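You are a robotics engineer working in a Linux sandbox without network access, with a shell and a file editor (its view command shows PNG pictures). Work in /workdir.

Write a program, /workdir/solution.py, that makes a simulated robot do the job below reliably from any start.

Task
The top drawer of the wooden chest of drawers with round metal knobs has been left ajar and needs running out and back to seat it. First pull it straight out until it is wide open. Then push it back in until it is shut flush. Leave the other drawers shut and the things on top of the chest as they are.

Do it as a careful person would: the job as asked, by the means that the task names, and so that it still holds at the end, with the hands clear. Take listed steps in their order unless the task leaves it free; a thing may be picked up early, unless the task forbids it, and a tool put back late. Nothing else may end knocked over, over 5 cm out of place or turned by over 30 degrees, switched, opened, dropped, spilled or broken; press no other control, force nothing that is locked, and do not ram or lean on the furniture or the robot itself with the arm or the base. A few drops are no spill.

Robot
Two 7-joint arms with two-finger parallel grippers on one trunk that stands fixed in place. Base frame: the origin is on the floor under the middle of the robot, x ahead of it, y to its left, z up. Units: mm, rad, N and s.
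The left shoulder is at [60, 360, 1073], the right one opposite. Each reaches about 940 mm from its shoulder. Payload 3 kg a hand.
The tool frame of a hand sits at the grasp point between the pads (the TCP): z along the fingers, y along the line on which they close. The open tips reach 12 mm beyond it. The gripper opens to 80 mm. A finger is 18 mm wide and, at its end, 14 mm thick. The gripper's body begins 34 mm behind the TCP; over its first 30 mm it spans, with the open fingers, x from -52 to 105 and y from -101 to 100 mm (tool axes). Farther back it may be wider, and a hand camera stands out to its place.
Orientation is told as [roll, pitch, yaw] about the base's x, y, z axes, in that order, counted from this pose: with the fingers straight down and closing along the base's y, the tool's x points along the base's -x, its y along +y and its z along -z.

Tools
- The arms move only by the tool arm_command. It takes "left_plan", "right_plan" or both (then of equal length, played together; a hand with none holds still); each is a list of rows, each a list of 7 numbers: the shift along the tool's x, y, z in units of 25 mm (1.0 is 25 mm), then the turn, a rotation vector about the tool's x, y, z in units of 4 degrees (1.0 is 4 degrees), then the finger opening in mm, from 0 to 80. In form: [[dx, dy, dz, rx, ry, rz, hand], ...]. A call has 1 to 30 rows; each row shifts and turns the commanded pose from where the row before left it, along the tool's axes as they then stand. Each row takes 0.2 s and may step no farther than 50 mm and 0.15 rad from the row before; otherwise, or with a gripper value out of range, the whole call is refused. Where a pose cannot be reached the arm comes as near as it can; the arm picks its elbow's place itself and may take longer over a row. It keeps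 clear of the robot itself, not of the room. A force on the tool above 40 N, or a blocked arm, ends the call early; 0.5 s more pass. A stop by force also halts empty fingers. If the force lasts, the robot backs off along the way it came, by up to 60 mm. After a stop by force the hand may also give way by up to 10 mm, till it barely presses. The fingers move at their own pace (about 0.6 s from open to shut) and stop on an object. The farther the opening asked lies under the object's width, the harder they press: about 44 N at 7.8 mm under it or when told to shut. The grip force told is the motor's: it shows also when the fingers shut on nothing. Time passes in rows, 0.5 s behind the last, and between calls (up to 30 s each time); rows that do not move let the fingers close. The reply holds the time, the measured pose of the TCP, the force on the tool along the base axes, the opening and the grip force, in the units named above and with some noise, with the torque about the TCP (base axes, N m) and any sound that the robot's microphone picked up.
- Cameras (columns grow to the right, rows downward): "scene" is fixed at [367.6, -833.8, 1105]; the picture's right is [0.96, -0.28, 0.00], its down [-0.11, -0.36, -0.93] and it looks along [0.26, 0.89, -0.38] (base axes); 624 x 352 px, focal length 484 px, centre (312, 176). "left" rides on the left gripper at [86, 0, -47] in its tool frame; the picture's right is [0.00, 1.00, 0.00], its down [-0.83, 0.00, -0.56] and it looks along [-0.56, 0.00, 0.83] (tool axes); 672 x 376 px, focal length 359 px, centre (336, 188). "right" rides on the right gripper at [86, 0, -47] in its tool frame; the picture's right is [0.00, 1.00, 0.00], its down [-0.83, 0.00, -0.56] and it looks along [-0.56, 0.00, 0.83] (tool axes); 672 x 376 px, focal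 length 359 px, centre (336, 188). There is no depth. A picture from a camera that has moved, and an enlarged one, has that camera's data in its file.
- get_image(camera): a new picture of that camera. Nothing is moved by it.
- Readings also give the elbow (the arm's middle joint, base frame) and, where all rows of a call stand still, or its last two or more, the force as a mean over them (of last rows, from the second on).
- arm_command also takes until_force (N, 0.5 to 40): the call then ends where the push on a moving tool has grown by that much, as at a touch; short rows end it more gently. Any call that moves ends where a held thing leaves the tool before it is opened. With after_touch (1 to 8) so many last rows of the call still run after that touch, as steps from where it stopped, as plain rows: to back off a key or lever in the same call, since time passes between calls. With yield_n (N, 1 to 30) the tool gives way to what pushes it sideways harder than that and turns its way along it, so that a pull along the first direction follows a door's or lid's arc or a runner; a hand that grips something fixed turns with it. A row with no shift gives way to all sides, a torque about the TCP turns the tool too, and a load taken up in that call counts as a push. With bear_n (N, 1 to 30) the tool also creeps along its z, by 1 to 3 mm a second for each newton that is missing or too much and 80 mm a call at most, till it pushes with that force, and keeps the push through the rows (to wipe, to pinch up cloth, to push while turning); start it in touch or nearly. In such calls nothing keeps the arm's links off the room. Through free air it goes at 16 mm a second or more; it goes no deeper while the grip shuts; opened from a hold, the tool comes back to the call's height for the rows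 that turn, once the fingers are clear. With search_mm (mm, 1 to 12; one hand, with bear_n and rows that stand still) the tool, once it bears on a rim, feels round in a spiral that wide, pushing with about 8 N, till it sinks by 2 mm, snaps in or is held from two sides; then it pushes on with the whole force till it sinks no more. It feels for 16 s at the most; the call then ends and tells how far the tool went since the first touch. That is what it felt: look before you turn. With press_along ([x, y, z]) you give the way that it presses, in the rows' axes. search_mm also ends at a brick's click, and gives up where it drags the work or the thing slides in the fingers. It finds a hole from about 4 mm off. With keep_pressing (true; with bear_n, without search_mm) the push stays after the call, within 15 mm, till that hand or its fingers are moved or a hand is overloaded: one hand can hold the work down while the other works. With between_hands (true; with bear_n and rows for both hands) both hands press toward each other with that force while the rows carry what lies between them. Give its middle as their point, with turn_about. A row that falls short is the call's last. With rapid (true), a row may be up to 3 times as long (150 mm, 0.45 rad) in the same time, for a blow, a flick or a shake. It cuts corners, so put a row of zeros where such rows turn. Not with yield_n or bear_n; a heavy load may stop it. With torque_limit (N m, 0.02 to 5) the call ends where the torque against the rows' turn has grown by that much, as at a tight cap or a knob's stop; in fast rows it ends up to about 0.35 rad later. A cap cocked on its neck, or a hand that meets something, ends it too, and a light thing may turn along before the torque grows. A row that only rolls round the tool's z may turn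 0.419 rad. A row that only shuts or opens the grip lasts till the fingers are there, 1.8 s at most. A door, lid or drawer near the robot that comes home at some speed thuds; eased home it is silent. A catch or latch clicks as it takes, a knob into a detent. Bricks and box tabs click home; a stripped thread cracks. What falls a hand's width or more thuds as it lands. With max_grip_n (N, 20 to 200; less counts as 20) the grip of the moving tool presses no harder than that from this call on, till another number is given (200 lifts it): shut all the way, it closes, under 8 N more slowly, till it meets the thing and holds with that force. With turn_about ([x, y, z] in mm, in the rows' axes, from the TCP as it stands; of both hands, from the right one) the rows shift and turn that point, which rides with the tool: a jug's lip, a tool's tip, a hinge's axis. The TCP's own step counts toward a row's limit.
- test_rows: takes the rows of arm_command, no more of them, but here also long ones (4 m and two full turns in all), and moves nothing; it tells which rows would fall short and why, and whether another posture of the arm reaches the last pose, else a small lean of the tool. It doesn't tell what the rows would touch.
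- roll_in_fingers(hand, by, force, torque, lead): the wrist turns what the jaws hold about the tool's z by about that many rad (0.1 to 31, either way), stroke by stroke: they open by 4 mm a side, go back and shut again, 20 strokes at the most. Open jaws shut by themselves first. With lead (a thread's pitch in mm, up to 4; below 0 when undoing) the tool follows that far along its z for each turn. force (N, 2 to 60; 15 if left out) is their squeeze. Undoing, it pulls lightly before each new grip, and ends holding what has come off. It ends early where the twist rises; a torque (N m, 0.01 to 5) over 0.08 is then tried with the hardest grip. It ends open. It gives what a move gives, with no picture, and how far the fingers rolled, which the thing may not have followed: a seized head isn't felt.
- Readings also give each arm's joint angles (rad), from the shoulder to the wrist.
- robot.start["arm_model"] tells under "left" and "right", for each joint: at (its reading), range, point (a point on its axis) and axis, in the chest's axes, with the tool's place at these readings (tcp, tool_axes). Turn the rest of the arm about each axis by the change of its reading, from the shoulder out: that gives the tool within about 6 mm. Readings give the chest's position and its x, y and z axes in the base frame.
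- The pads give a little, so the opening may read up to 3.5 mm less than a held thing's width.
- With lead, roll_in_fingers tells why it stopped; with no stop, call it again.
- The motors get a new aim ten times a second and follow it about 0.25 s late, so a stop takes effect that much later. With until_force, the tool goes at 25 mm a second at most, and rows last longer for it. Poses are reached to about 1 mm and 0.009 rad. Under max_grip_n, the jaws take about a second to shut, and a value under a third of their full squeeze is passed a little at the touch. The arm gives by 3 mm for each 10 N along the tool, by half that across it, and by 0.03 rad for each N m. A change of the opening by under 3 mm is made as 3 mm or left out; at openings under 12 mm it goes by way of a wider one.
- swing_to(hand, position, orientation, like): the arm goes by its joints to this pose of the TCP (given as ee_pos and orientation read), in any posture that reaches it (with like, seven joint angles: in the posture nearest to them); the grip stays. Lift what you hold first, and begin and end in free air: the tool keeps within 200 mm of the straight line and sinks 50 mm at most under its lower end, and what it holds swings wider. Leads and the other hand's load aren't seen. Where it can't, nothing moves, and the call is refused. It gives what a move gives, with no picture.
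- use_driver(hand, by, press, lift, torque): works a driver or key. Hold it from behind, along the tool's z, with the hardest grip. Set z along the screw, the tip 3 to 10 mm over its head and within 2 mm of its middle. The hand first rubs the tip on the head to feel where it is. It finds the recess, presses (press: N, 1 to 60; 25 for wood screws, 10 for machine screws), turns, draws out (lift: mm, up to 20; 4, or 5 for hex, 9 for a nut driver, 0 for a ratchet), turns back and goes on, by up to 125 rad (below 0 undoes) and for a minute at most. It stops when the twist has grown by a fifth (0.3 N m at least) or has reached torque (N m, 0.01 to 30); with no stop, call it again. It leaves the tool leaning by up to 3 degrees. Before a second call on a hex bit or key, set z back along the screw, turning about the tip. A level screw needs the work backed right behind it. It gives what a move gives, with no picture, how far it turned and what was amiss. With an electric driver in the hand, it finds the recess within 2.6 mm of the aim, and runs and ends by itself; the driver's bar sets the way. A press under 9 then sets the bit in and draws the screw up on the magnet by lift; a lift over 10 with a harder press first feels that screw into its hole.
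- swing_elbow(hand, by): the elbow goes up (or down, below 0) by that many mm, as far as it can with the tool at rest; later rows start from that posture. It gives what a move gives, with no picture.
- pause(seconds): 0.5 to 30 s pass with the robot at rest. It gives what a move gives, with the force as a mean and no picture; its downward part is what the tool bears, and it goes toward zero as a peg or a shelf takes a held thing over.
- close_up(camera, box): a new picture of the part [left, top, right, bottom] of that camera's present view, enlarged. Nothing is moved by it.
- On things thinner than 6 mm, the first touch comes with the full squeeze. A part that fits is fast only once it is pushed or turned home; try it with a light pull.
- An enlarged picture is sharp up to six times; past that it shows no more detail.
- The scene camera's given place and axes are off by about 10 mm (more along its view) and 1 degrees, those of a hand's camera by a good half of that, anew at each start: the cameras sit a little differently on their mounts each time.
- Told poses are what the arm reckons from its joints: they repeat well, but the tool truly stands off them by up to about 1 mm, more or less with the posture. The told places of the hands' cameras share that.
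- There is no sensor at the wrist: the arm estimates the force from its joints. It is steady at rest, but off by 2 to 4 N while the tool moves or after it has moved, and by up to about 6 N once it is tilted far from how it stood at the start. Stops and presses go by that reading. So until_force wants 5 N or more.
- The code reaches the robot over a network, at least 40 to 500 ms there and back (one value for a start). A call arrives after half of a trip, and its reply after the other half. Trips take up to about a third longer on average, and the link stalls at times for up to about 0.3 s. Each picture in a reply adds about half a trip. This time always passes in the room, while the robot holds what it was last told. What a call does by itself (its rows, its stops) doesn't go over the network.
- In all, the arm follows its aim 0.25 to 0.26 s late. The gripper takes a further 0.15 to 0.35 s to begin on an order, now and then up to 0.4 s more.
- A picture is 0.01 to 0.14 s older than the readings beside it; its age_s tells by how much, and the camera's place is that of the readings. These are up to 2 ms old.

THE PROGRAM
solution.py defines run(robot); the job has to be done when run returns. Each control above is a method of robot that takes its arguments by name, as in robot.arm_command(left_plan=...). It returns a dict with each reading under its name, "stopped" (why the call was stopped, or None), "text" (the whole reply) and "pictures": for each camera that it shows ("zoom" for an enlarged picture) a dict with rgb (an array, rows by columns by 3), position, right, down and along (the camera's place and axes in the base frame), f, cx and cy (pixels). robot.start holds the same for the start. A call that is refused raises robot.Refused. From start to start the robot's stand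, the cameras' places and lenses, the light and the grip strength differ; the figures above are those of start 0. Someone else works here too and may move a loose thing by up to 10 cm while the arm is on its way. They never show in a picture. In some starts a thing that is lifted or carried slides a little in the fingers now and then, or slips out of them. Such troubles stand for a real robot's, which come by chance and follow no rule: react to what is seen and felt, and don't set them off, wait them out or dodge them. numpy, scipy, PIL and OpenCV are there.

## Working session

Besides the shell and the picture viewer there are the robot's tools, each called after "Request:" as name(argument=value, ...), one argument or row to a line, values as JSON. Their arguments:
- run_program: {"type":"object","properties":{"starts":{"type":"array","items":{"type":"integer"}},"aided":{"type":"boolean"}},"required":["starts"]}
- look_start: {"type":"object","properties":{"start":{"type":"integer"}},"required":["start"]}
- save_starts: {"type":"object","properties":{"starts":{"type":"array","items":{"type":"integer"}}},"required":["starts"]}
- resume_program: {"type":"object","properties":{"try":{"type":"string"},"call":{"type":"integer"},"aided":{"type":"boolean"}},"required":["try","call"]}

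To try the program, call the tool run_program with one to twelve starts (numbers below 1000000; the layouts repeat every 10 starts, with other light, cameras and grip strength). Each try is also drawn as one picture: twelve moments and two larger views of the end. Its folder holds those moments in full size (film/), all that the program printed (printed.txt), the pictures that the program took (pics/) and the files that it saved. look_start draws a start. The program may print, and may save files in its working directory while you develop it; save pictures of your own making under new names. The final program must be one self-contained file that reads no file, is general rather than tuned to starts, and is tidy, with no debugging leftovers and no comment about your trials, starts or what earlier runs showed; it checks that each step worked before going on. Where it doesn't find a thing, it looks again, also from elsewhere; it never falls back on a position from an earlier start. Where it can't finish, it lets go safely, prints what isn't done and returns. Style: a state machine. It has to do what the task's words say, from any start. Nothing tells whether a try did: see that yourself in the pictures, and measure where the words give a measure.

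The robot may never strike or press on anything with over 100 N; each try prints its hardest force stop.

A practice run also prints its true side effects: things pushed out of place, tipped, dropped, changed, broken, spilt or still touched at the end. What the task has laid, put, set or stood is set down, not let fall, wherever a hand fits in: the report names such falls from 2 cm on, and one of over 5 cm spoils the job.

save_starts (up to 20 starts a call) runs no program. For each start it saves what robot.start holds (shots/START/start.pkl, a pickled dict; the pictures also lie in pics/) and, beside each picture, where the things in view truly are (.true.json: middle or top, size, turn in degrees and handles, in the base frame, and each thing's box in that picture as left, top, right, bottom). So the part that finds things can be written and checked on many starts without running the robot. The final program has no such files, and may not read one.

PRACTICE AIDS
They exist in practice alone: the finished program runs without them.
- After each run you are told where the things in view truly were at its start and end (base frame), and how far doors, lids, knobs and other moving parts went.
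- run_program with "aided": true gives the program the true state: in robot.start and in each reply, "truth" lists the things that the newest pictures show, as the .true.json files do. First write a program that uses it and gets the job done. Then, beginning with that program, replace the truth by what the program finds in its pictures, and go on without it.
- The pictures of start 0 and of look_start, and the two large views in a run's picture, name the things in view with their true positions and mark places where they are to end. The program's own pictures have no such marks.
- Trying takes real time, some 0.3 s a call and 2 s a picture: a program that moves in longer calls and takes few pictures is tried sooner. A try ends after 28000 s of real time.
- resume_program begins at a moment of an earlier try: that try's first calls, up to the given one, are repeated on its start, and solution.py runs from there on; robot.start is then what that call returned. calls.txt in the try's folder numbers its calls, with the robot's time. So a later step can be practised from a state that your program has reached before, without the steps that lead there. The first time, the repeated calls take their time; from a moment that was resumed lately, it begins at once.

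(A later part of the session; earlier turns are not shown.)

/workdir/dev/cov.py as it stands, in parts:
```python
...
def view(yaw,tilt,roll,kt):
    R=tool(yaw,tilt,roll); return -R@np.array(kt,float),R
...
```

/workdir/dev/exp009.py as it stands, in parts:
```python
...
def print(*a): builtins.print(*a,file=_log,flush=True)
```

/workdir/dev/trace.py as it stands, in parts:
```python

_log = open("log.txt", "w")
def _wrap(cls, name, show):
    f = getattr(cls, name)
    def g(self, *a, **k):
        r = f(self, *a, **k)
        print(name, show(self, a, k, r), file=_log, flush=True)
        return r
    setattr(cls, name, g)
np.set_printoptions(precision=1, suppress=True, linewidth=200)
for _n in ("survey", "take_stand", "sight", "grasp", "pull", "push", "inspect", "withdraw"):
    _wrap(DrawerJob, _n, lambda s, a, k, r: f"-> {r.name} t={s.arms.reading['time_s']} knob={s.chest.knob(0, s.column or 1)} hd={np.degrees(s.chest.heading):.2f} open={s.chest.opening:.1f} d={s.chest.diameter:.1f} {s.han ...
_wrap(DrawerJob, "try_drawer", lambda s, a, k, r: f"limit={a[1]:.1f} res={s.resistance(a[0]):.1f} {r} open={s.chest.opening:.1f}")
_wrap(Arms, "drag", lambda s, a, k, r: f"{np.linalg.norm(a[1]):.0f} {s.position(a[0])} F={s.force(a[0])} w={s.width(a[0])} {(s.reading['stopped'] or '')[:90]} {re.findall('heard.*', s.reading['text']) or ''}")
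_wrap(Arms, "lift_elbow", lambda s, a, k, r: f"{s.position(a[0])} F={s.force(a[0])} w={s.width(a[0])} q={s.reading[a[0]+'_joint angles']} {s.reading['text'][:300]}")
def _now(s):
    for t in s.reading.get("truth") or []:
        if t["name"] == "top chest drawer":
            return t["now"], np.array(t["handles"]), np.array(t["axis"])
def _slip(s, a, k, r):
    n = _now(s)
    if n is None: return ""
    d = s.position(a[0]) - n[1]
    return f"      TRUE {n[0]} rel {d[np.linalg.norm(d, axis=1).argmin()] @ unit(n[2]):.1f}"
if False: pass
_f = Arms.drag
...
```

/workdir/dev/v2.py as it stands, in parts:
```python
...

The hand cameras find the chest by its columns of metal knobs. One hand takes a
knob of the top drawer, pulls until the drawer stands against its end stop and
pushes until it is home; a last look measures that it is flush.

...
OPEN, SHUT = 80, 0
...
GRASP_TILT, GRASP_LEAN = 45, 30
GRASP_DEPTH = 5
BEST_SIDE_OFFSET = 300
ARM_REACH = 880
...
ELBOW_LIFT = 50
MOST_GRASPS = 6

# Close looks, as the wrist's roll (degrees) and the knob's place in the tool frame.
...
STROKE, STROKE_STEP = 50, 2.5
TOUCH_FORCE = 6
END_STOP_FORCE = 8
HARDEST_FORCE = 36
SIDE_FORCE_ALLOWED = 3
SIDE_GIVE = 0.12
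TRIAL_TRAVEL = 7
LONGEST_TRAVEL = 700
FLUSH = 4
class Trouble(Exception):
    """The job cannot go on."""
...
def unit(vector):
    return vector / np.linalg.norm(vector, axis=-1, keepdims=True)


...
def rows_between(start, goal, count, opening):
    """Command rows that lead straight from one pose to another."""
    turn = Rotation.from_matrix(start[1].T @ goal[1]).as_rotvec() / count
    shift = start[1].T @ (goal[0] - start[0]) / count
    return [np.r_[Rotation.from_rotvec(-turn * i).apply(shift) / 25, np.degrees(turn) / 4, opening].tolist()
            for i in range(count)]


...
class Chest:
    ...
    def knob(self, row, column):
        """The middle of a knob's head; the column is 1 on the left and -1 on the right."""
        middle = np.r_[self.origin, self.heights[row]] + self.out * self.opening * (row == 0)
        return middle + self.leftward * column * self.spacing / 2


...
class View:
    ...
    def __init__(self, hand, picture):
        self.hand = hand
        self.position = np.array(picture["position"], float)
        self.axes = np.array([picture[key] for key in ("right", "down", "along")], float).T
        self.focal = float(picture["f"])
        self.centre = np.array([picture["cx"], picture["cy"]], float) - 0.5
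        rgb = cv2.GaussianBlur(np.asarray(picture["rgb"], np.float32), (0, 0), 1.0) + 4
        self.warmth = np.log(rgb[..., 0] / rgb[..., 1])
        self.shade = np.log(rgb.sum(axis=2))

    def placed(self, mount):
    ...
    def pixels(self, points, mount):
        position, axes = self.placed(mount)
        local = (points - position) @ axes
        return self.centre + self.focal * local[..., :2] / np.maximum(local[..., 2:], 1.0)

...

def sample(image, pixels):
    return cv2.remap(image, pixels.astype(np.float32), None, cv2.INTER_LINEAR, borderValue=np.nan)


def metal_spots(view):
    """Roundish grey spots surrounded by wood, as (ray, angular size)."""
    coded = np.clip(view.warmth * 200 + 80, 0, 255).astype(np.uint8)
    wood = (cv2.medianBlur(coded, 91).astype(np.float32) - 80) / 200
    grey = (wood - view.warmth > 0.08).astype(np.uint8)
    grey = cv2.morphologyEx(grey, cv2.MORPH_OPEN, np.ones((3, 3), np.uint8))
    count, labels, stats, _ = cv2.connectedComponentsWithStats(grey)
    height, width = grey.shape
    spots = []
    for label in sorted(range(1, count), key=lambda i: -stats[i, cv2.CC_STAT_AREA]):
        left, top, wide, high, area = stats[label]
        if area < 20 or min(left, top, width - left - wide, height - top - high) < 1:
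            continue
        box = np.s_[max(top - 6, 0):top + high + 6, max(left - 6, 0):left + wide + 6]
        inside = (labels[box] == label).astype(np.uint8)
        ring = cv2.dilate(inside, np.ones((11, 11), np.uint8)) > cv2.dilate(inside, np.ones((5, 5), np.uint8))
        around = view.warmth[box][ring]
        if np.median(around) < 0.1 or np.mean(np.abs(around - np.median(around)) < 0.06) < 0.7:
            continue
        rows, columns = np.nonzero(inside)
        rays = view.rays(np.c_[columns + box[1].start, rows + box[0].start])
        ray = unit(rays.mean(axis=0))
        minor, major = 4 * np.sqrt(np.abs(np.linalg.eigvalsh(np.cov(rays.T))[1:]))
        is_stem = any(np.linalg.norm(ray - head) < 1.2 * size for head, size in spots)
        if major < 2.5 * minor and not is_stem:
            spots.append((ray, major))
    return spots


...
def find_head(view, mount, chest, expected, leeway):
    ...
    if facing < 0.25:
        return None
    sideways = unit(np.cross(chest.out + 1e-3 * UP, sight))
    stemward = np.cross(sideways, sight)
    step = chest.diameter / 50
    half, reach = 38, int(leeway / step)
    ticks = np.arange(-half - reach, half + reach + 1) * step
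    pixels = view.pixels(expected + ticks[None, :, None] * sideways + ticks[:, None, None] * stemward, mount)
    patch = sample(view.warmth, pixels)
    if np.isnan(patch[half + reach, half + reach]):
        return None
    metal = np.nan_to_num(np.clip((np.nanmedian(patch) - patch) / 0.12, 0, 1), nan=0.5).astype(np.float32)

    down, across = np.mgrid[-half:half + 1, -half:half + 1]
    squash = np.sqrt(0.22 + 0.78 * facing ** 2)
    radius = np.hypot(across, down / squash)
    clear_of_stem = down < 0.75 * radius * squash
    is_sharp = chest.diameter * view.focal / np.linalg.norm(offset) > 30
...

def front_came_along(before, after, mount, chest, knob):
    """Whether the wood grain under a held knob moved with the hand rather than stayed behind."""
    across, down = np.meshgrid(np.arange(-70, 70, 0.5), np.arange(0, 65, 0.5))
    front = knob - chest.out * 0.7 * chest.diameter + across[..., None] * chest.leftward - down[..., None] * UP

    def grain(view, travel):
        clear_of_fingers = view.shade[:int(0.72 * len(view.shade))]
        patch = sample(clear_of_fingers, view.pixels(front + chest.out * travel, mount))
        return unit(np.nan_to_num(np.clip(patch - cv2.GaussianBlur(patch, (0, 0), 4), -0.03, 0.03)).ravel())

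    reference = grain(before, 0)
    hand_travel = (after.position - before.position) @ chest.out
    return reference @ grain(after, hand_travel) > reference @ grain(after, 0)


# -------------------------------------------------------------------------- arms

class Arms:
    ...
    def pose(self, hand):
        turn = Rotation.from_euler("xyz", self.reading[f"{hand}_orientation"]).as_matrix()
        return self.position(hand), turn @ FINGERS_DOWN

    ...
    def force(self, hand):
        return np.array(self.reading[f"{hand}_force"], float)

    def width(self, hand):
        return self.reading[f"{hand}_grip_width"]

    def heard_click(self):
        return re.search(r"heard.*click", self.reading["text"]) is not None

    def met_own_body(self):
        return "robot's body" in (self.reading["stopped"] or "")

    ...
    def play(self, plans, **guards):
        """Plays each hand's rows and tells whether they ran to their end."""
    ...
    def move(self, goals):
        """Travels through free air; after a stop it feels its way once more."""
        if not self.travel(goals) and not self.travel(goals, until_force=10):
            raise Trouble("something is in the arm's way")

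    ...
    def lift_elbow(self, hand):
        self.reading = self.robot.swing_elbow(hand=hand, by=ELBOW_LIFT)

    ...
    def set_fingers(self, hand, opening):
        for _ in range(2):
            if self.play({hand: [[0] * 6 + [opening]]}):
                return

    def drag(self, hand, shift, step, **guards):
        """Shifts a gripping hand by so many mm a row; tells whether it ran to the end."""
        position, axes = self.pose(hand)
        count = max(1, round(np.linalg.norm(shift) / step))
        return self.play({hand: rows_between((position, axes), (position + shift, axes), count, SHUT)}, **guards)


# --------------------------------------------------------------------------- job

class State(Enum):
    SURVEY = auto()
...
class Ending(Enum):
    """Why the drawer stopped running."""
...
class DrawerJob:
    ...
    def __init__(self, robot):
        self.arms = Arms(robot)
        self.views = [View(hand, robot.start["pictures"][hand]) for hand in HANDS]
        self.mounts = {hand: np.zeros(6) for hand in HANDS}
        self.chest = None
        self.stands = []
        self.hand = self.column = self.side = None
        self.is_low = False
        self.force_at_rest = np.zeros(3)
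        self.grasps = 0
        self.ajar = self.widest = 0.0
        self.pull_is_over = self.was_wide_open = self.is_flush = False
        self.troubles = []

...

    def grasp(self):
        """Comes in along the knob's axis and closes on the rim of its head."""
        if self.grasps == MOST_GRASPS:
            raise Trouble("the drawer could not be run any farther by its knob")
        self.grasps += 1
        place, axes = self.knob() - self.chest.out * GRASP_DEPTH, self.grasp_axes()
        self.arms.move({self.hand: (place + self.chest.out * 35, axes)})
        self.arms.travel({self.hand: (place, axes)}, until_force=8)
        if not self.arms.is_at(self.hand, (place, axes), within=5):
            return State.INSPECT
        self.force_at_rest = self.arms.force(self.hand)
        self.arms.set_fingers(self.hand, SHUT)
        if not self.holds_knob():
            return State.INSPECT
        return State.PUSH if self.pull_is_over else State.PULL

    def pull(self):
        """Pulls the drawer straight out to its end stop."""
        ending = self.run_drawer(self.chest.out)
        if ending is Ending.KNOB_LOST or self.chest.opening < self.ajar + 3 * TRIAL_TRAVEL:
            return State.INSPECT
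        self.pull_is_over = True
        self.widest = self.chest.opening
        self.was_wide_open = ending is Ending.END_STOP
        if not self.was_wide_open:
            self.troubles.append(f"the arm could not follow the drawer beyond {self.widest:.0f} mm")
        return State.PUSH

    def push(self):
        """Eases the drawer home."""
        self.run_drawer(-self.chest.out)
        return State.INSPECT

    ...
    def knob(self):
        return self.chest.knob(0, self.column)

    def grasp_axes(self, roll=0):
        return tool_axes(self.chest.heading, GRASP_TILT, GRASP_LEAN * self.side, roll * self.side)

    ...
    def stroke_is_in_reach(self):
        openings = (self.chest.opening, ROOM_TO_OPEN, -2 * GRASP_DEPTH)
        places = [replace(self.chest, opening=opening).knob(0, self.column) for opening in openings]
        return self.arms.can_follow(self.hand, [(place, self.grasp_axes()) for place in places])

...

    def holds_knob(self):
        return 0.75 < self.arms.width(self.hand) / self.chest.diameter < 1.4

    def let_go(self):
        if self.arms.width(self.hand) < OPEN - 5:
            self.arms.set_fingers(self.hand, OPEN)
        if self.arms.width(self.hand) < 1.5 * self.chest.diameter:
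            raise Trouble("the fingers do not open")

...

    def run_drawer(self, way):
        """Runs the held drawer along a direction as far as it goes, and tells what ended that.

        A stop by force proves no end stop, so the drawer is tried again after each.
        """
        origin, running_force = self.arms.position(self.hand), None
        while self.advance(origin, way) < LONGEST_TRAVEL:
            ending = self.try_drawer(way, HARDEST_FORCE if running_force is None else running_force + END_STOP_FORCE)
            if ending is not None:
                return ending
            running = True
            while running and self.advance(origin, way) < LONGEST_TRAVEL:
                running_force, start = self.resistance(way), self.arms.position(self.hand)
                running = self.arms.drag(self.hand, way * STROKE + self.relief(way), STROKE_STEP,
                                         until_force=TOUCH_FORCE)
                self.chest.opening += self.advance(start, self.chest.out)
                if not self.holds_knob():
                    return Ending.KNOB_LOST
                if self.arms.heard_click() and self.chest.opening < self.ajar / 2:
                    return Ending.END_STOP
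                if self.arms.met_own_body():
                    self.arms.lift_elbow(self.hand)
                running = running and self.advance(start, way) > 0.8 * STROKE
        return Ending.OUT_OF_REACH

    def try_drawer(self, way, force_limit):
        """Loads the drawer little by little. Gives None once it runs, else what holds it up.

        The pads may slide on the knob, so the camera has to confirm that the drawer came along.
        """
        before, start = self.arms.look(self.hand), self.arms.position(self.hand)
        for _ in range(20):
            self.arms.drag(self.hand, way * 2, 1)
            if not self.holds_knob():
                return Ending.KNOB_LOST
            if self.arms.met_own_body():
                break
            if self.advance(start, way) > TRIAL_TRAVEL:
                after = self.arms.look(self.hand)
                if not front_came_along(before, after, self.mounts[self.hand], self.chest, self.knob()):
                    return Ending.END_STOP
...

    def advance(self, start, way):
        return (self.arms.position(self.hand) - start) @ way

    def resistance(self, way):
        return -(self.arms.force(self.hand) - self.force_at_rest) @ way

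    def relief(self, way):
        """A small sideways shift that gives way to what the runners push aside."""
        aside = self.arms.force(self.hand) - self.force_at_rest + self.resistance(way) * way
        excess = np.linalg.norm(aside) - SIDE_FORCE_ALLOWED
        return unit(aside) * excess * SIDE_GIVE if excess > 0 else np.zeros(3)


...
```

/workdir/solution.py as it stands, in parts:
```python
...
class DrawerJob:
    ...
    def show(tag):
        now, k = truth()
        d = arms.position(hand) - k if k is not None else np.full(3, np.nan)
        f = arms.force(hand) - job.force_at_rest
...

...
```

Request:
run_program(
  starts=[42,56,53],
  aided=true,
)

```text
start 42: the program ran to its end; ended at 179 s after 123 calls; force stops 2, the hardest at 40 N; side effects: none; picture: runs/017_start42/film.png
truly, at the start (base frame, mm): top chest drawer middle [867.0, -350.0, 679.0], slid to 50.0 (shut 0.0, open 343.0); kitchen scale middle [928.0, 30.0, 809.0], turned -90.0 degrees; index card middle [858.0, -200.0, 800.0], turned -90.0 degrees; microfibre cloth middle [915.0, -517.0, 803.0], its own corners [[782.0, -390.0, 803.0], [787.0, -640.0, 803.0], [1039.0, -638.0, 803.0], [1035.0, -389.0, 804.0]], 100% lying open; tape measure middle [927.0, -100.0, 686.0], turned 20.0 degrees
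truly, at the end (base frame, mm): top chest drawer middle [574.0, -350.0, 679.0], slid to 343.0 (shut 0.0, open 343.0); tape measure middle [634.0, -100.0, 686.0], turned 20.0 degrees
truly, parts that move: top chest drawer slides from 0 (shut) to 343 (open) mm: 50 at the start, 50 to 343 on the way, 343 at the end; kitchen scale tare button slides from 0 (shut) to 2 (open) mm: -0 at the start, -0 to -0 on the way, -0 at the end; second chest drawer slides from 0 (shut) to 343 (open) mm: 0 at the start, 0 to 0 on the way, 0 at the end

start 56: the program ran to its end; ended at 180 s after 121 calls; force stops 2, the hardest at 40 N; side effects: none; picture: runs/017_start56/film.png
truly, at the start (base frame, mm): top chest drawer middle [867.0, -300.0, 679.0], slid to 50.0 (shut 0.0, open 343.0); kitchen scale middle [928.0, 80.0, 809.0], turned -90.0 degrees; index card middle [858.0, -150.0, 800.0], turned -90.0 degrees
truly, at the end (base frame, mm): top chest drawer middle [574.0, -300.0, 679.0], slid to 343.0 (shut 0.0, open 343.0); tape measure middle [634.0, -50.0, 686.0], turned 20.0 degrees
truly, parts that move: top chest drawer slides from 0 (shut) to 343 (open) mm: 50 at the start, 50 to 343 on the way, 343 at the end; kitchen scale tare button slides from 0 (shut) to 2 (open) mm: -0 at the start, -0 to -0 on the way, -0 at the end; second chest drawer slides from 0 (shut) to 343 (open) mm: 0 at the start, 0 to 0 on the way, 0 at the end

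start 53: the program ran to its end; ended at 205 s after 127 calls; force stops 3, the hardest at 59 N; side effects: none; picture: runs/017_start53/film.png
truly, at the start (base frame, mm): top chest drawer middle [867.0, -300.0, 679.0], slid to 50.0 (shut 0.0, open 343.0); kitchen scale middle [928.0, 80.0, 809.0], turned -90.0 degrees; tape measure middle [927.0, -50.0, 686.0], turned 20.0 degrees
truly, at the end (base frame, mm): top chest drawer middle [574.0, -300.0, 679.0], slid to 343.0 (shut 0.0, open 343.0); tape measure middle [634.0, -50.0, 686.0], turned 20.0 degrees
truly, parts that move: top chest drawer slides from 0 (shut) to 343 (open) mm: 50 at the start, 50 to 343 on the way, 343 at the end; kitchen scale tare button slides from 0 (shut) to 2 (open) mm: -0 at the start, -0 to -0 on the way, -0 at the end; second chest drawer slides from 0 (shut) to 343 (open) mm: 0 at the start, 0 to 0 on the way, 0 at the end
```

```bash
cd /workdir; for s in 42 56 53; do echo == $s; sed -e 's/now 34[0-9.]* rel //' -e 's/ acr [-0-9.]*//g' runs/017_start$s/log.txt | awk '/FACE/{printf "\n%s\n   ", $0; next} /shut/{printf "%s\n   ", $0; next} {printf "[o%s u%s P%s U%s w%s%s] ", $3,$5,$8,$10,$12,(NF>14?"*":"")}' | cut -c1-330; done
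```

```text
== 42

FACE 200 14 out -8.7 up 13.0 F pull -0.5 up -0.2 w 79.8 g 0.0 : the force on the tool changed by as mu
   shut       out -8.7 up 13.2 F pull 0.9 up 0.6 w 32.3 g 30.4 
   [o-8.7 u13.2 P6.7 U1.4 w32.3] [o-8.7 u13.2 P12.5 U1.7 w32.3] [o-8.7 u13.2 P18.0 U2.9 w32.3] [o-8.7 u13.2 P23.7 U3.1 w32.3] [o-8.7 u13.3 P27.2 U3.9 w32.1] [o-8.5 u13.3 P32.8 U4.3 w32.1] 
FACE 200 16 out -9.0 up 16.6 F pull -1.2 up 0.1 w 80.0 g 0.1 : the force on the tool changed by as mu
   shut       out -9.1 up 16.7 F pull 0.1 up 1.6 w 30.0 g 30.3 
   [o-9.1 u16.9 P5.6 U1.3 w29.8] [o-9.1 u17.0 P11.4 U2.9 w29.8] [o-8.9 u16.8 P17.7 U3.0 w29.6] [o-8.7 u17.0 P23.7 U4.4 w29.6] [o-8.6 u17.4 P29.6 U6.0 w29.4] [o-8.6 u17.4 P32.4 U6.3 w29.4] 
FACE 200 18 out -8.8 up 17.7 F pull -0.6 up 0.8 w 80.0 g 0.1 : the force on the tool changed by as mu
   shut       out -9.0 up 20.0 F pull -0.6 up 7.5 w 25.6 g 23.9 
   [o-8.8 u20.5 P5.0 U9.5 w24.4] [o-8.8 u20.7 P11.0 U11.8 w23.9] [o-8.7 u21.0 P17.2 U12.1 w23.5] [o-8.9 u22.9 P25.4 U16.8 w19.3] [o-8.8 u26.3 P0.0 U1.8 w0.0*] [o-7.9 u27.1 P4.5 U2.3 w0.0] [o-7.6 u27.4 P8.3 U4.7 w0.0] [o-7.4 u27.4 P13.8 U7.1 w0.0] [o-6.4 u28.8 P17.9 U8.8 w0.0] 
FACE 20 16 out -8.8 up 16.7 F pull -1.7 up 0.1 w 80.0 g 0.0 : the force on the tool changed by as mu
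   shut       out -8.9 up 16.7 F pull -0.9 up 0.6 w 30.2 g 17.8 
   [o-8.9 u16.8 P5.2 U1.5 w30.0] [o-8.9 u17.0 P11.7 U2.2 w29.8] [o-9.0 u17.5 P15.5 U4.8 w29.6] [o-8.9 u17.6 P22.9 U5.4 w29.6] [o-7.8 u18.0 P25.0 U5.9 w29.6] [o-7.2 u18.6 P28.7 U8.4 w29.8] [o-5.6 u19.7 P31.4 U10.9 w30.4] 
FACE 20 18 out -8.7 up 17.8 F pull -0.4 up 0.3 w 79.8 g 0.0 : the force on the tool changed by as mu
   shut       out -9.0 up 19.0 F pull -0.1 up 4.9 w 27.1 g 16.1 
   [o-9.0 u19.5 P5.8 U6.0 w26.0] [o-8.6 u20.0 P12.4 U8.2 w25.4] [o-8.6 u20.1 P18.1 U8.4 w25.2] [o-8.6 u20.5 P23.9 U11.7 w24.6] [o-8.5 u20.6 P30.3 U11.2 w24.6] [o-8.4 u21.2 P35.5 U12.2 w24.6] 
FACE 20 20 out -9.2 up 19.8 F pull -2.0 up 1.2 w 80.0 g 0.2 : the force on the tool changed by as mu
   shut       out -9.0 up 21.1 F pull -1.6 up 4.8 w 23.9 g 16.0 
   [o-9.2 u23.5 P-1.7 U12.7 w18.3] [o-8.8 u25.9 P19.0 U11.6 w6.3] [o-9.0 u26.4 P-1.3 U1.8 w0.0*] [o-7.9 u27.1 P4.0 U3.7 w0.0] [o-7.6 u27.3 P8.0 U5.9 w0.0] [o-6.9 u28.2 P12.5 U7.6 w0.0] [o-6.0 u28.8 P16.2 U10.1 w0.0] [o-5.7 u29.2 P19.8 U12.6 w0.0] [o-4.8 u29.9 P24.8 U14.0 w0.0] 
== 56

FACE 200 14 out -9.0 up 14.7 F pull -0.1 up -0.1 w 79.5 g 0.0 : the force on the tool changed by as mu
   shut       out -8.9 up 14.5 F pull 1.1 up -0.1 w 31.9 g 19.5 
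   [o-8.9 u14.5 P6.1 U-0.8 w31.9] [o-8.8 u14.6 P12.3 U0.5 w31.9] [o-8.8 u14.6 P17.2 U0.8 w31.9] [o-8.7 u14.7 P21.5 U1.7 w31.9] [o-8.5 u14.8 P26.3 U2.2 w31.9] [o-7.5 u15.0 P27.5 U3.0 w32.2] [o-7.4 u15.0 P34.4 U4.2 w32.2] 
FACE 200 16 out -8.8 up 16.9 F pull -0.6 up 1.4 w 80.0 g 0.0 : the force on the tool changed by as mu
   shut       out -9.1 up 17.1 F pull 0.3 up 3.1 w 29.8 g 20.2 
   [o-9.0 u17.2 P4.5 U4.2 w29.8] [o-9.0 u17.2 P9.9 U4.5 w29.7] [o-8.9 u17.4 P16.2 U6.1 w29.5] [o-8.9 u17.4 P21.7 U6.4 w29.5] [o-8.9 u17.4 P27.7 U7.7 w29.5] [o-8.7 u17.7 P33.0 U7.9 w29.5] 
FACE 200 18 out -9.0 up 18.6 F pull 0.4 up 2.0 w 79.6 g 0.1 : the force on the tool changed by as mu
   shut       out -9.0 up 19.3 F pull 2.6 up 3.5 w 26.4 g 20.1 
   [o-9.3 u19.9 P6.7 U5.8 w25.8] [o-9.2 u20.2 P11.8 U5.7 w25.5] [o-8.9 u20.7 P17.9 U9.8 w24.4] [o-8.8 u20.8 P24.9 U9.6 w24.0] [o-8.7 u21.3 P28.9 U10.0 w23.6] [o-8.7 u21.3 P35.6 U12.6 w23.6] 
FACE 20 16 out -9.3 up 16.5 F pull -1.9 up 0.6 w 80.0 g 0.1 : the force on the tool changed by as mu
   shut       out -9.3 up 16.7 F pull -0.7 up 1.6 w 30.1 g 20.0 
   [o-9.3 u16.9 P5.0 U2.7 w30.1] [o-9.2 u16.9 P10.6 U4.1 w29.8] [o-9.1 u16.9 P13.2 U4.1 w29.8] [o-8.9 u17.0 P19.6 U5.0 w29.8] [o-8.9 u17.1 P24.8 U5.7 w29.8] [o-8.1 u18.1 P30.3 U7.2 w29.7] [o-7.6 u18.4 P33.0 U6.9 w29.8] 
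FACE 20 18 out -9.1 up 18.5 F pull -2.4 up -0.6 w 80.0 g 0.5 : the force on the tool changed by as mu
   shut       out -9.0 up 19.6 F pull -0.4 up 2.0 w 26.6 g 19.9 
   [o-9.0 u19.9 P5.9 U4.5 w25.9] [o-9.0 u20.1 P8.5 U4.7 w25.3] [o-8.9 u21.0 P15.5 U7.0 w24.0] [o-8.8 u21.6 P21.8 U8.3 w22.9] [o-8.8 u22.9 P31.4 U13.6 w19.8] 
FACE 20 20 out -9.2 up 20.4 F pull 0.4 up 0.5 w 80.0 g 0.1 : the force on the tool changed by as mu
   shut       out -9.2 up 20.5 F pull 2.1 up 3.2 w 25.1 g 19.9 
   [o-9.2 u20.8 P8.6 U5.6 w24.3] [o-9.2 u21.0 P14.9 U6.6 w23.8] [o-9.0 u21.7 P17.6 U7.2 w22.8] [o-8.7 u26.6 P2.4 U2.4 w0.0*] [o-7.8 u27.3 P6.9 U4.4 w0.0] [o-7.8 u27.3 P10.9 U4.8 w0.0] [o-6.7 u28.4 P15.0 U8.1 w0.0] [o-6.5 u28.6 P19.6 U9.0 w0.0] [o-5.5 u29.6 P23.6 U10.1 w0.0] 
== 53

FACE 200 14 out -8.9 up 14.0 F pull 0.1 up 2.1 w 79.5 g 0.0 : the force on the tool changed by as mu
   shut       out -8.9 up 14.1 F pull 0.8 up 3.0 w 31.8 g 43.5 
   [o-8.8 u14.1 P4.6 U3.2 w31.8] [o-8.8 u14.1 P12.7 U4.3 w31.5] [o-8.8 u14.1 P18.7 U5.8 w31.5] [o-8.7 u14.1 P22.9 U6.0 w31.5] [o-8.7 u14.1 P31.3 U7.0 w31.5] 
FACE 200 16 out -8.8 up 15.1 F pull -1.8 up -0.7 w 80.0 g 0.2 : the force on the tool changed by as mu
   shut       out -8.9 up 15.2 F pull 2.8 up 0.7 w 31.0 g 42.9 
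   [o-8.9 u15.4 P8.7 U1.1 w30.8] [o-8.9 u15.4 P12.5 U3.6 w30.8] [o-8.8 u15.5 P20.5 U3.8 w30.8] [o-8.8 u15.5 P26.9 U4.2 w30.8] [o-8.8 u15.5 P32.3 U4.3 w30.8] 
FACE 200 18 out -8.9 up 17.5 F pull -2.3 up 0.8 w 80.0 g 0.0 : the force on the tool changed by as mu
   shut       out -9.0 up 18.7 F pull -1.6 up 2.8 w 26.5 g 42.8 
   [o-9.0 u19.0 P6.2 U5.0 w26.0] [o-9.1 u19.3 P10.0 U4.8 w25.5] [o-9.2 u19.4 P16.7 U5.6 w25.5] [o-9.2 u19.5 P22.4 U5.6 w25.2] [o-9.2 u19.8 P28.7 U6.5 w24.8] [o-9.1 u21.6 P-1.7 U1.6 w21.8*] [o-8.7 u25.5 P8.9 U13.6 w0.0] [o-8.7 u25.6 P13.8 U13.5 w0.0] [o-8.7 u25.5 P21.9 U14.2 w0.0] 
FACE 20 16 out -9.2 up 15.6 F pull -1.4 up -1.0 w 79.8 g 0.1 : the force on the tool changed by as mu
   shut       out -9.4 up 16.2 F pull -1.0 up -0.8 w 30.5 g 16.4 
   [o-9.5 u16.3 P5.2 U0.3 w30.2] [o-9.4 u16.4 P9.6 U1.0 w30.0] [o-9.2 u16.2 P14.7 U1.8 w30.0] [o-8.9 u16.3 P22.0 U2.7 w30.0] [o-8.9 u16.3 P26.1 U3.1 w30.0] [o-8.9 u16.4 P32.8 U5.2 w30.0] 
FACE 20 18 out -9.1 up 17.0 F pull 0.3 up 1.1 w 80.0 g 0.0 : the force on the tool changed by as mu
   shut       out -9.0 up 17.6 F pull 2.4 up 1.6 w 28.5 g 20.1 
   [o-9.0 u18.1 P8.0 U3.2 w27.8] [o-8.8 u18.9 P14.1 U5.8 w27.0] [o-8.8 u18.9 P19.6 U5.8 w26.5] [o-8.8 u19.5 P26.2 U7.0 w26.0] [o-8.7 u19.8 P29.1 U10.5 w25.8] [o-8.9 u20.3 P1.5 U4.4 w24.8*] [o-8.9 u20.8 P12.4 U6.2 w23.8] [o-9.0 u21.1 P15.2 U6.0 w23.2] [o-9.0 u21.3 P21.5 U7.2 w23.0] 
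FACE 20 20 out -8.9 up 20.7 F pull -1.6 up 2.3 w 80.0 g 0.1 : the force on the tool changed by as mu
   shut       out -9.0 up 20.9 F pull -0.3 up 2.7 w 23.5 g 20.8 
   [o-9.0 u21.2 P5.2 U6.3 w23.0] [o-9.0 u21.2 P9.8 U6.4 w23.0] [o-8.9 u21.3 P17.5 U7.1 w22.8] [o-9.0 u23.9 P28.8 U11.7 w15.0] [o-8.4 u26.5 P0.5 U1.2 w0.0*] [o-7.7 u27.0 P5.8 U3.2 w0.0] [o-7.5 u27.2 P11.4 U4.9 w0.0] [o-6.9 u27.9 P15.2 U6.1 w0.0] [o-6.6 u28.2 P23.1 U9.4 w0.0] 
```

```bash
cd /workdir && cp dev/v2.py dev/v3.py && python3 - <<'EOF'
p='dev/v3.py'; s=open(p).read()
def rep(a,b):
    global s
    assert s.count(a)==1,(s.count(a),a)
    s=s.replace(a,b)
def cut(a,b,new=''):
    global s
    i=s.index(a); j=s.index(b,i); s=s[:i]+new+s[j:]
rep('''The hand cameras find the chest by its columns of metal knobs. One hand takes a
knob of the top drawer, pulls until the drawer stands against its end stop and
pushes until it is home; a last look measures that it is flush.''','''The hand cameras find the chest by its columns of metal knobs. One hand grips a
knob of the top drawer behind its rim, pulls until the drawer stands against its
end stop and pushes until it is home; a last look measures that it is flush.''')
rep("GRASP_DEPTH = 5\n","")
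rep("MOST_GRASPS = 6\n",'''
# Where the fingers' edges sit behind the knob's rim, as a height above its axis in radii.
BEST_SEAT, SEAT_TOLERANCE = 0.37, 0.09
SEATS_THAT_HOLD = (0.2, 0.6)
FINGER_EDGE = 8
FEEL_FOR_FRONT = 18
MOST_GRASPS = 6
''')
rep("END_STOP_FORCE = 8\nHARDEST_FORCE = 36\nSIDE_FORCE_ALLOWED = 3\n","END_STOP_FORCE = 10\nHARDEST_FORCE = 35\nSIDE_FORCE_ALLOWED = 10\n")
rep("TRIAL_TRAVEL = 7\n","TRIAL_TRAVEL = 5\nLEAST_TRAVEL = 50\n")
rep("        self.shade = np.log(rgb.sum(axis=2))\n","")
cut("def sample(image, pixels):","def metal_spots")
rep("    patch = sample(view.warmth, pixels)\n","    patch = cv2.remap(view.warmth, pixels.astype(np.float32), None, cv2.INTER_LINEAR, borderValue=np.nan)\n")
cut("def front_came_along","# -------------------------------------------------------------------------- arms")
cut("    def drag(self, hand","\n\n# --------------------------------------------------------------------------- job",'''    def shift(self, hand, by, step, opening, **guards):
        """Shifts a hand in rows of so many mm; tells whether it ran to the end."""
        position, axes = self.pose(hand)
        count = max(1, round(np.linalg.norm(by) / step))
        return self.play({hand: rows_between((position, axes), (position + by, axes), count, opening)}, **guards)
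''')
rep("        self.grasps = 0\n","        self.running_force = None\n        self.grasps = 0\n")
rep("        self.ajar = self.widest = 0.0\n","        self.rim = self.ajar = self.widest = 0.0\n")
cut("    def grasp(self):","    def push(self):",'''    def grasp(self):
        """Feels the size of the knob's rim, then seats the fingers behind it, where a pull cannot strip them off."""
        if self.grasps == MOST_GRASPS:
            raise Trouble("the drawer could not be run any farther by its knob")
        self.grasps += 1
        self.arms.move({self.hand: (self.knob() + self.chest.out * 35, self.grasp_axes())})
        self.grip_at(0)
        self.rim = self.arms.width(self.hand)
        if not 0.75 < self.rim / self.chest.diameter < 1.4:
            return State.INSPECT
        height = FINGER_EDGE + BEST_SEAT * self.rim / 2
        for _ in range(4):
            self.grip_at(height)
            if abs(BEST_SEAT - self.seat()) < SEAT_TOLERANCE:
                return State.PUSH if self.pull_is_over else State.PULL
            height += (BEST_SEAT - self.seat()) * self.rim / 2
        return State.INSPECT

    def pull(self):
        """Pulls the drawer straight out to its end stop."""
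        ending = self.run_drawer(self.chest.out)
        if ending is Ending.KNOB_LOST or self.chest.opening < self.ajar + LEAST_TRAVEL:
            return State.INSPECT
        self.pull_is_over, self.running_force = True, None
        self.widest = self.chest.opening
        self.was_wide_open = ending is Ending.END_STOP
        if not self.was_wide_open:
            self.troubles.append(f"the arm could not follow the drawer beyond {self.widest:.0f} mm")
        return State.PUSH

''')
rep("ROOM_TO_OPEN, -2 * GRASP_DEPTH)","ROOM_TO_OPEN, -FEEL_FOR_FRONT)")
cut("    def holds_knob(self):","    def let_go(self):",'''    def grip_at(self, height):
        """Sets the open fingertips against the front, so far above the knob's axis, and shuts them."""
        self.let_go()
        axes, out = self.grasp_axes(), self.chest.out
        upward = unit(out * (out @ axes[:, 2]) - axes[:, 2])
        self.arms.move({self.hand: (self.knob() + upward * height, axes)})
        self.force_at_rest = self.arms.force(self.hand)
        self.arms.shift(self.hand, -out * FEEL_FOR_FRONT, 2, OPEN, until_force=TOUCH_FORCE)
        self.arms.set_fingers(self.hand, SHUT)

    def seat(self):
        """How high the fingers sit on the knob's head, told by the chord that they span."""
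        return np.sqrt(max(0.0, 1 - (self.arms.width(self.hand) / self.rim) ** 2))

    def holds_knob(self):
        return SEATS_THAT_HOLD[0] < self.seat() < SEATS_THAT_HOLD[1]

''')
cut("    def run_drawer(self, way):","    def advance(self, start, way):",'''    def run_drawer(self, way):
        """Runs the held drawer along a direction as far as it goes, and tells what ended that.

        A stop by force proves no end stop, so the drawer is tried again after each.
        """
        origin, running = self.arms.position(self.hand), False
        while self.advance(origin, way) < LONGEST_TRAVEL:
            ending = None if running else self.try_drawer(way)
            if ending is not None:
                return ending
            self.running_force, start = self.resistance(way), self.arms.position(self.hand)
            running = self.drag(way * STROKE + self.relief(way), STROKE_STEP, until_force=TOUCH_FORCE)
            running = running and self.advance(start, way) > 0.8 * STROKE
            if not self.holds_knob():
                return Ending.KNOB_LOST
            if self.arms.heard_click() and self.chest.opening < self.ajar / 2:
                return Ending.END_STOP
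            if self.arms.met_own_body():
                self.arms.lift_elbow(self.hand)
        return Ending.OUT_OF_REACH

    def try_drawer(self, way):
        """Loads the drawer little by little. Gives None once it runs, else what holds it up."""
        limit = HARDEST_FORCE if self.running_force is None else min(self.running_force + END_STOP_FORCE, HARDEST_FORCE)
        start = self.arms.position(self.hand)
        for _ in range(20):
            self.drag(way * 2, 1)
            if not self.holds_knob():
                return Ending.KNOB_LOST
            if self.advance(start, way) > TRIAL_TRAVEL:
                return None
            if self.resistance(way) > limit:
                return Ending.END_STOP
            if self.arms.met_own_body():
                break
        return Ending.OUT_OF_REACH

    def drag(self, by, step, **guards):
        """Shifts the gripping hand and keeps track of the drawer's opening."""
        start = self.arms.position(self.hand)
        ran_to_end = self.arms.shift(self.hand, by, step, SHUT, **guards)
        self.chest.opening += self.advance(start, self.chest.out)
        return ran_to_end

''')
open(p,'w').write(s)
open('dev/trace.py','w').write('''

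_log = open("log.txt", "w")
def _wrap(cls, name, show):
    f = getattr(cls, name)
    def g(self, *a, **k):
        r = f(self, *a, **k)
        print(name, show(self, a, k, r), file=_log, flush=True)
        return r
    setattr(cls, name, g)
np.set_printoptions(precision=1, suppress=True, linewidth=200)
def _true(s):
    for t in s.arms.reading.get("truth") or []:
        if t["name"] == "top chest drawer":
            d = s.arms.position(s.hand) - np.array(t["handles"]); d = d[np.linalg.norm(d, axis=1).argmin()]
            return f"TRUE {t['now']} out {d @ s.chest.out:.1f} up {np.linalg.norm(d - s.chest.out * (d @ s.chest.out)):.1f}"
    return ""
for _n in ("survey", "take_stand", "sight", "grasp", "pull", "push", "inspect", "withdraw"):
    _wrap(DrawerJob, _n, lambda s, a, k, r: f"-> {r.name} t={s.arms.reading['time_s']} knob={s.chest.knob(0, s.column or 1)} hd={np.degrees(s.chest.heading):.2f} open={s.chest.opening:.1f} d={s.chest.diameter:.1f} {s.hand} {s.column} rest={s.force_at_rest} grip={s.arms.reading.get(str(s.hand)+'_gripper_force')} q={s.arms.reading.get(str(s.hand)+'_joint angles')}")
_wrap(DrawerJob, "try_drawer", lambda s, a, k, r: f"limit={(s.running_force or 25) + 10:.1f} res={s.resistance(a[0]):.1f} {r} open={s.chest.opening:.1f}")
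_wrap(DrawerJob, "grip_at", lambda s, a, k, r: f"{a[0]:.1f} out={(s.arms.position(s.hand) - s.knob()) @ s.chest.out:.1f} w={s.arms.width(s.hand)} {_true(s)}")
_wrap(DrawerJob, "drag", lambda s, a, k, r: f"{np.linalg.norm(a[0]):.0f} {s.arms.position(s.hand)} F={s.arms.force(s.hand) - s.force_at_rest} w={s.arms.width(s.hand)} {_true(s)} {(s.arms.reading['stopped'] or '')[:90]} {re.findall('heard.*', s.arms.reading['text']) or ''}")
_wrap(Arms, "lift_elbow", lambda s, a, k, r: f"{s.position(a[0])} F={s.force(a[0])} w={s.width(a[0])} q={s.reading[a[0]+'_joint angles']} {s.reading['text'][:300]!r}")
''')
EOF
python3 -m pyflakes dev/v3.py 2>/dev/null; python3 -c "import ast;ast.parse(open('/workdir/dev/v3.py').read())"; cat dev/v3.py dev/trace.py > solution.py
```

```text
(no output)
```

Request:
run_program(
  starts=[42,56,57,54],
  aided=true,
)

```text
start 42: the program ran to its end; ended at 155 s after 95 calls; force stops 1, the hardest at 40 N; side effects: none; picture: runs/018_start42/film.png
truly, at the start (base frame, mm): top chest drawer middle [867.0, -350.0, 679.0], slid to 50.0 (shut 0.0, open 343.0); kitchen scale middle [928.0, 30.0, 809.0], turned -90.0 degrees; index card middle [858.0, -200.0, 800.0], turned -90.0 degrees; microfibre cloth middle [915.0, -517.0, 803.0], its own corners [[782.0, -390.0, 803.0], [787.0, -640.0, 803.0], [1039.0, -638.0, 803.0], [1035.0, -389.0, 804.0]], 100% lying open; tape measure middle [927.0, -100.0, 686.0], turned 20.0 degrees
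truly, at the end (base frame, mm): top chest drawer middle [916.0, -350.0, 679.0], slid to 1.0 (shut 0.0, open 343.0); kitchen scale tare button middle [842.0, -25.0, 819.0], slid to -0.0 (shut 0.0, open 2.0); index card middle [858.0, -200.0, 800.0], turned -90.0 degrees; kitchen scale middle [928.0, 30.0, 809.0], turned -90.0 degrees; tape measure middle [976.0, -100.0, 686.0], turned 20.0 degrees
truly, parts that move: top chest drawer slides from 0 (shut) to 343 (open) mm: 50 at the start, 1 to 343 on the way, 1 at the end; kitchen scale tare button slides from 0 (shut) to 2 (open) mm: -0 at the start, -0 to -0 on the way, -0 at the end; second chest drawer slides from 0 (shut) to 343 (open) mm: 0 at the start, 0 to 0 on the way, 0 at the end; dial turns from 0 (shut) to 355 (open) degrees: 0 at the start, 0 to 0 on the way, 0 at the end
The top drawer was pulled out to its end stop, about 344 mm.
It is shut, +0.7 mm from the plane of the other drawers as measured.

start 56: the program ran to its end; ended at 129 s after 67 calls; force stops 0; side effects: none; picture: runs/018_start56/film.png
truly, at the start (base frame, mm): top chest drawer middle [867.0, -300.0, 679.0], slid to 50.0 (shut 0.0, open 343.0); kitchen scale middle [928.0, 80.0, 809.0], turned -90.0 degrees; index card middle [858.0, -150.0, 800.0], turned -90.0 degrees
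truly, at the end (base frame, mm): top chest drawer middle [915.0, -300.0, 679.0], slid to 1.4 (shut 0.0, open 343.0); kitchen scale tare button middle [842.0, 25.0, 819.0], slid to -0.0 (shut 0.0, open 2.0); index card middle [858.0, -150.0, 800.0], turned -90.0 degrees; kitchen scale middle [928.0, 80.0, 809.0], turned -90.0 degrees; tape measure middle [976.0, -50.0, 686.0], turned 20.0 degrees
truly, parts that move: top chest drawer slides from 0 (shut) to 343 (open) mm: 50 at the start, 1.3 to 343 on the way, 1.4 at the end; kitchen scale tare button slides from 0 (shut) to 2 (open) mm: -0 at the start, -0 to -0 on the way, -0 at the end; second chest drawer slides from 0 (shut) to 343 (open) mm: 0 at the start, 0 to 0 on the way, 0 at the end; dial turns from 0 (shut) to 355 (open) degrees: 0 at the start, 0 to 0 on the way, 0 at the end
The top drawer was pulled out to its end stop, about 345 mm.
It is shut, +1.5 mm from the plane of the other drawers as measured.

start 57: the program ran to its end; ended at 124 s after 68 calls; force stops 0; side effects: none; picture: runs/018_start57/film.png
truly, at the start (base frame, mm): top chest drawer middle [817.0, -200.0, 679.0], slid to 50.0 (shut 0.0, open 343.0); index card middle [808.0, -50.0, 800.0], turned -90.0 degrees; microfibre cloth middle [865.0, -367.0, 803.0], its own corners [[732.0, -240.0, 803.0], [737.0, -490.0, 803.0], [989.0, -488.0, 803.0], [985.0, -239.0, 804.0]], 100% lying open; kitchen scale middle [878.0, 180.0, 809.0], turned -90.0 degrees; tape measure middle [877.0, 50.0, 686.0], turned 20.0 degrees; ink pad middle [1018.0, -120.0, 808.0], turned -90.0 degrees
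truly, at the end (base frame, mm): top chest drawer middle [865.0, -200.0, 679.0], slid to 1.3 (shut 0.0, open 343.0); index card middle [808.0, -50.0, 800.0], turned -90.0 degrees; kitchen scale middle [878.0, 180.0, 809.0], turned -90.0 degrees; tumbler middle [838.0, -600.0, 846.0], turned 0.0 degrees; ink pad middle [1018.0, -120.0, 808.0], turned -90.0 degrees; microfibre cloth middle [865.0, -367.0, 803.0], its own corners [[732.0, -240.0, 803.0], [737.0, -490.0, 803.0], [989.0, -488.0, 803.0], [985.0, -239.0, 804.0]], 100% lying open
truly, parts that move: top chest drawer slides from 0 (shut) to 343 (open) mm: 50 at the start, 1.2 to 343 on the way, 1.3 at the end; kitchen scale tare button slides from 0 (shut) to 2 (open) mm: -0 at the start, -0 to -0 on the way, -0 at the end; second chest drawer slides from 0 (shut) to 343 (open) mm: 0 at the start, 0 to 0 on the way, 0 at the end; dial turns from 0 (shut) to 355 (open) degrees: 0 at the start, 0 to 0 on the way, 0 at the end
The top drawer was pulled out to its end stop, about 343 mm.
It is shut, -0.5 mm from the plane of the other drawers as measured.

start 54: the program ran to its end; ended at 161 s after 95 calls; force stops 1, the hardest at 40 N; side effects: none; picture: runs/018_start54/film.png
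truly, at the start (base frame, mm): top chest drawer middle [896.0, 401.0, 679.0], slid to 50.0 (shut 0.0, open 343.0); kitchen scale middle [670.0, 713.0, 809.0], turned -45.0 degrees; index card middle [784.0, 500.0, 800.0], turned -45.0 degrees
truly, at the end (base frame, mm): top chest drawer middle [931.0, 436.0, 679.0], slid to 0.0 (shut 0.0, open 343.0); index card middle [784.0, 500.0, 800.0], turned -45.0 degrees; kitchen scale middle [670.0, 713.0, 809.0], turned -45.0 degrees; ink pad middle [981.0, 599.0, 808.0], turned -45.0 degrees
truly, parts that move: top chest drawer slides from 0 (shut) to 343 (open) mm: 50 at the start, 0 to 343 on the way, 0 at the end; kitchen scale tare button slides from 0 (shut) to 2 (open) mm: -0 at the start, -0 to -0 on the way, -0 at the end; second chest drawer slides from 0 (shut) to 343 (open) mm: 0 at the start, 0 to 0 on the way, 0 at the end; dial turns from 0 (shut) to 355 (open) degrees: 0 at the start, 0 to 0 on the way, 0 at the end
The top drawer was pulled out to its end stop, about 344 mm.
It is shut, -1.0 mm from the plane of the other drawers as measured.
```

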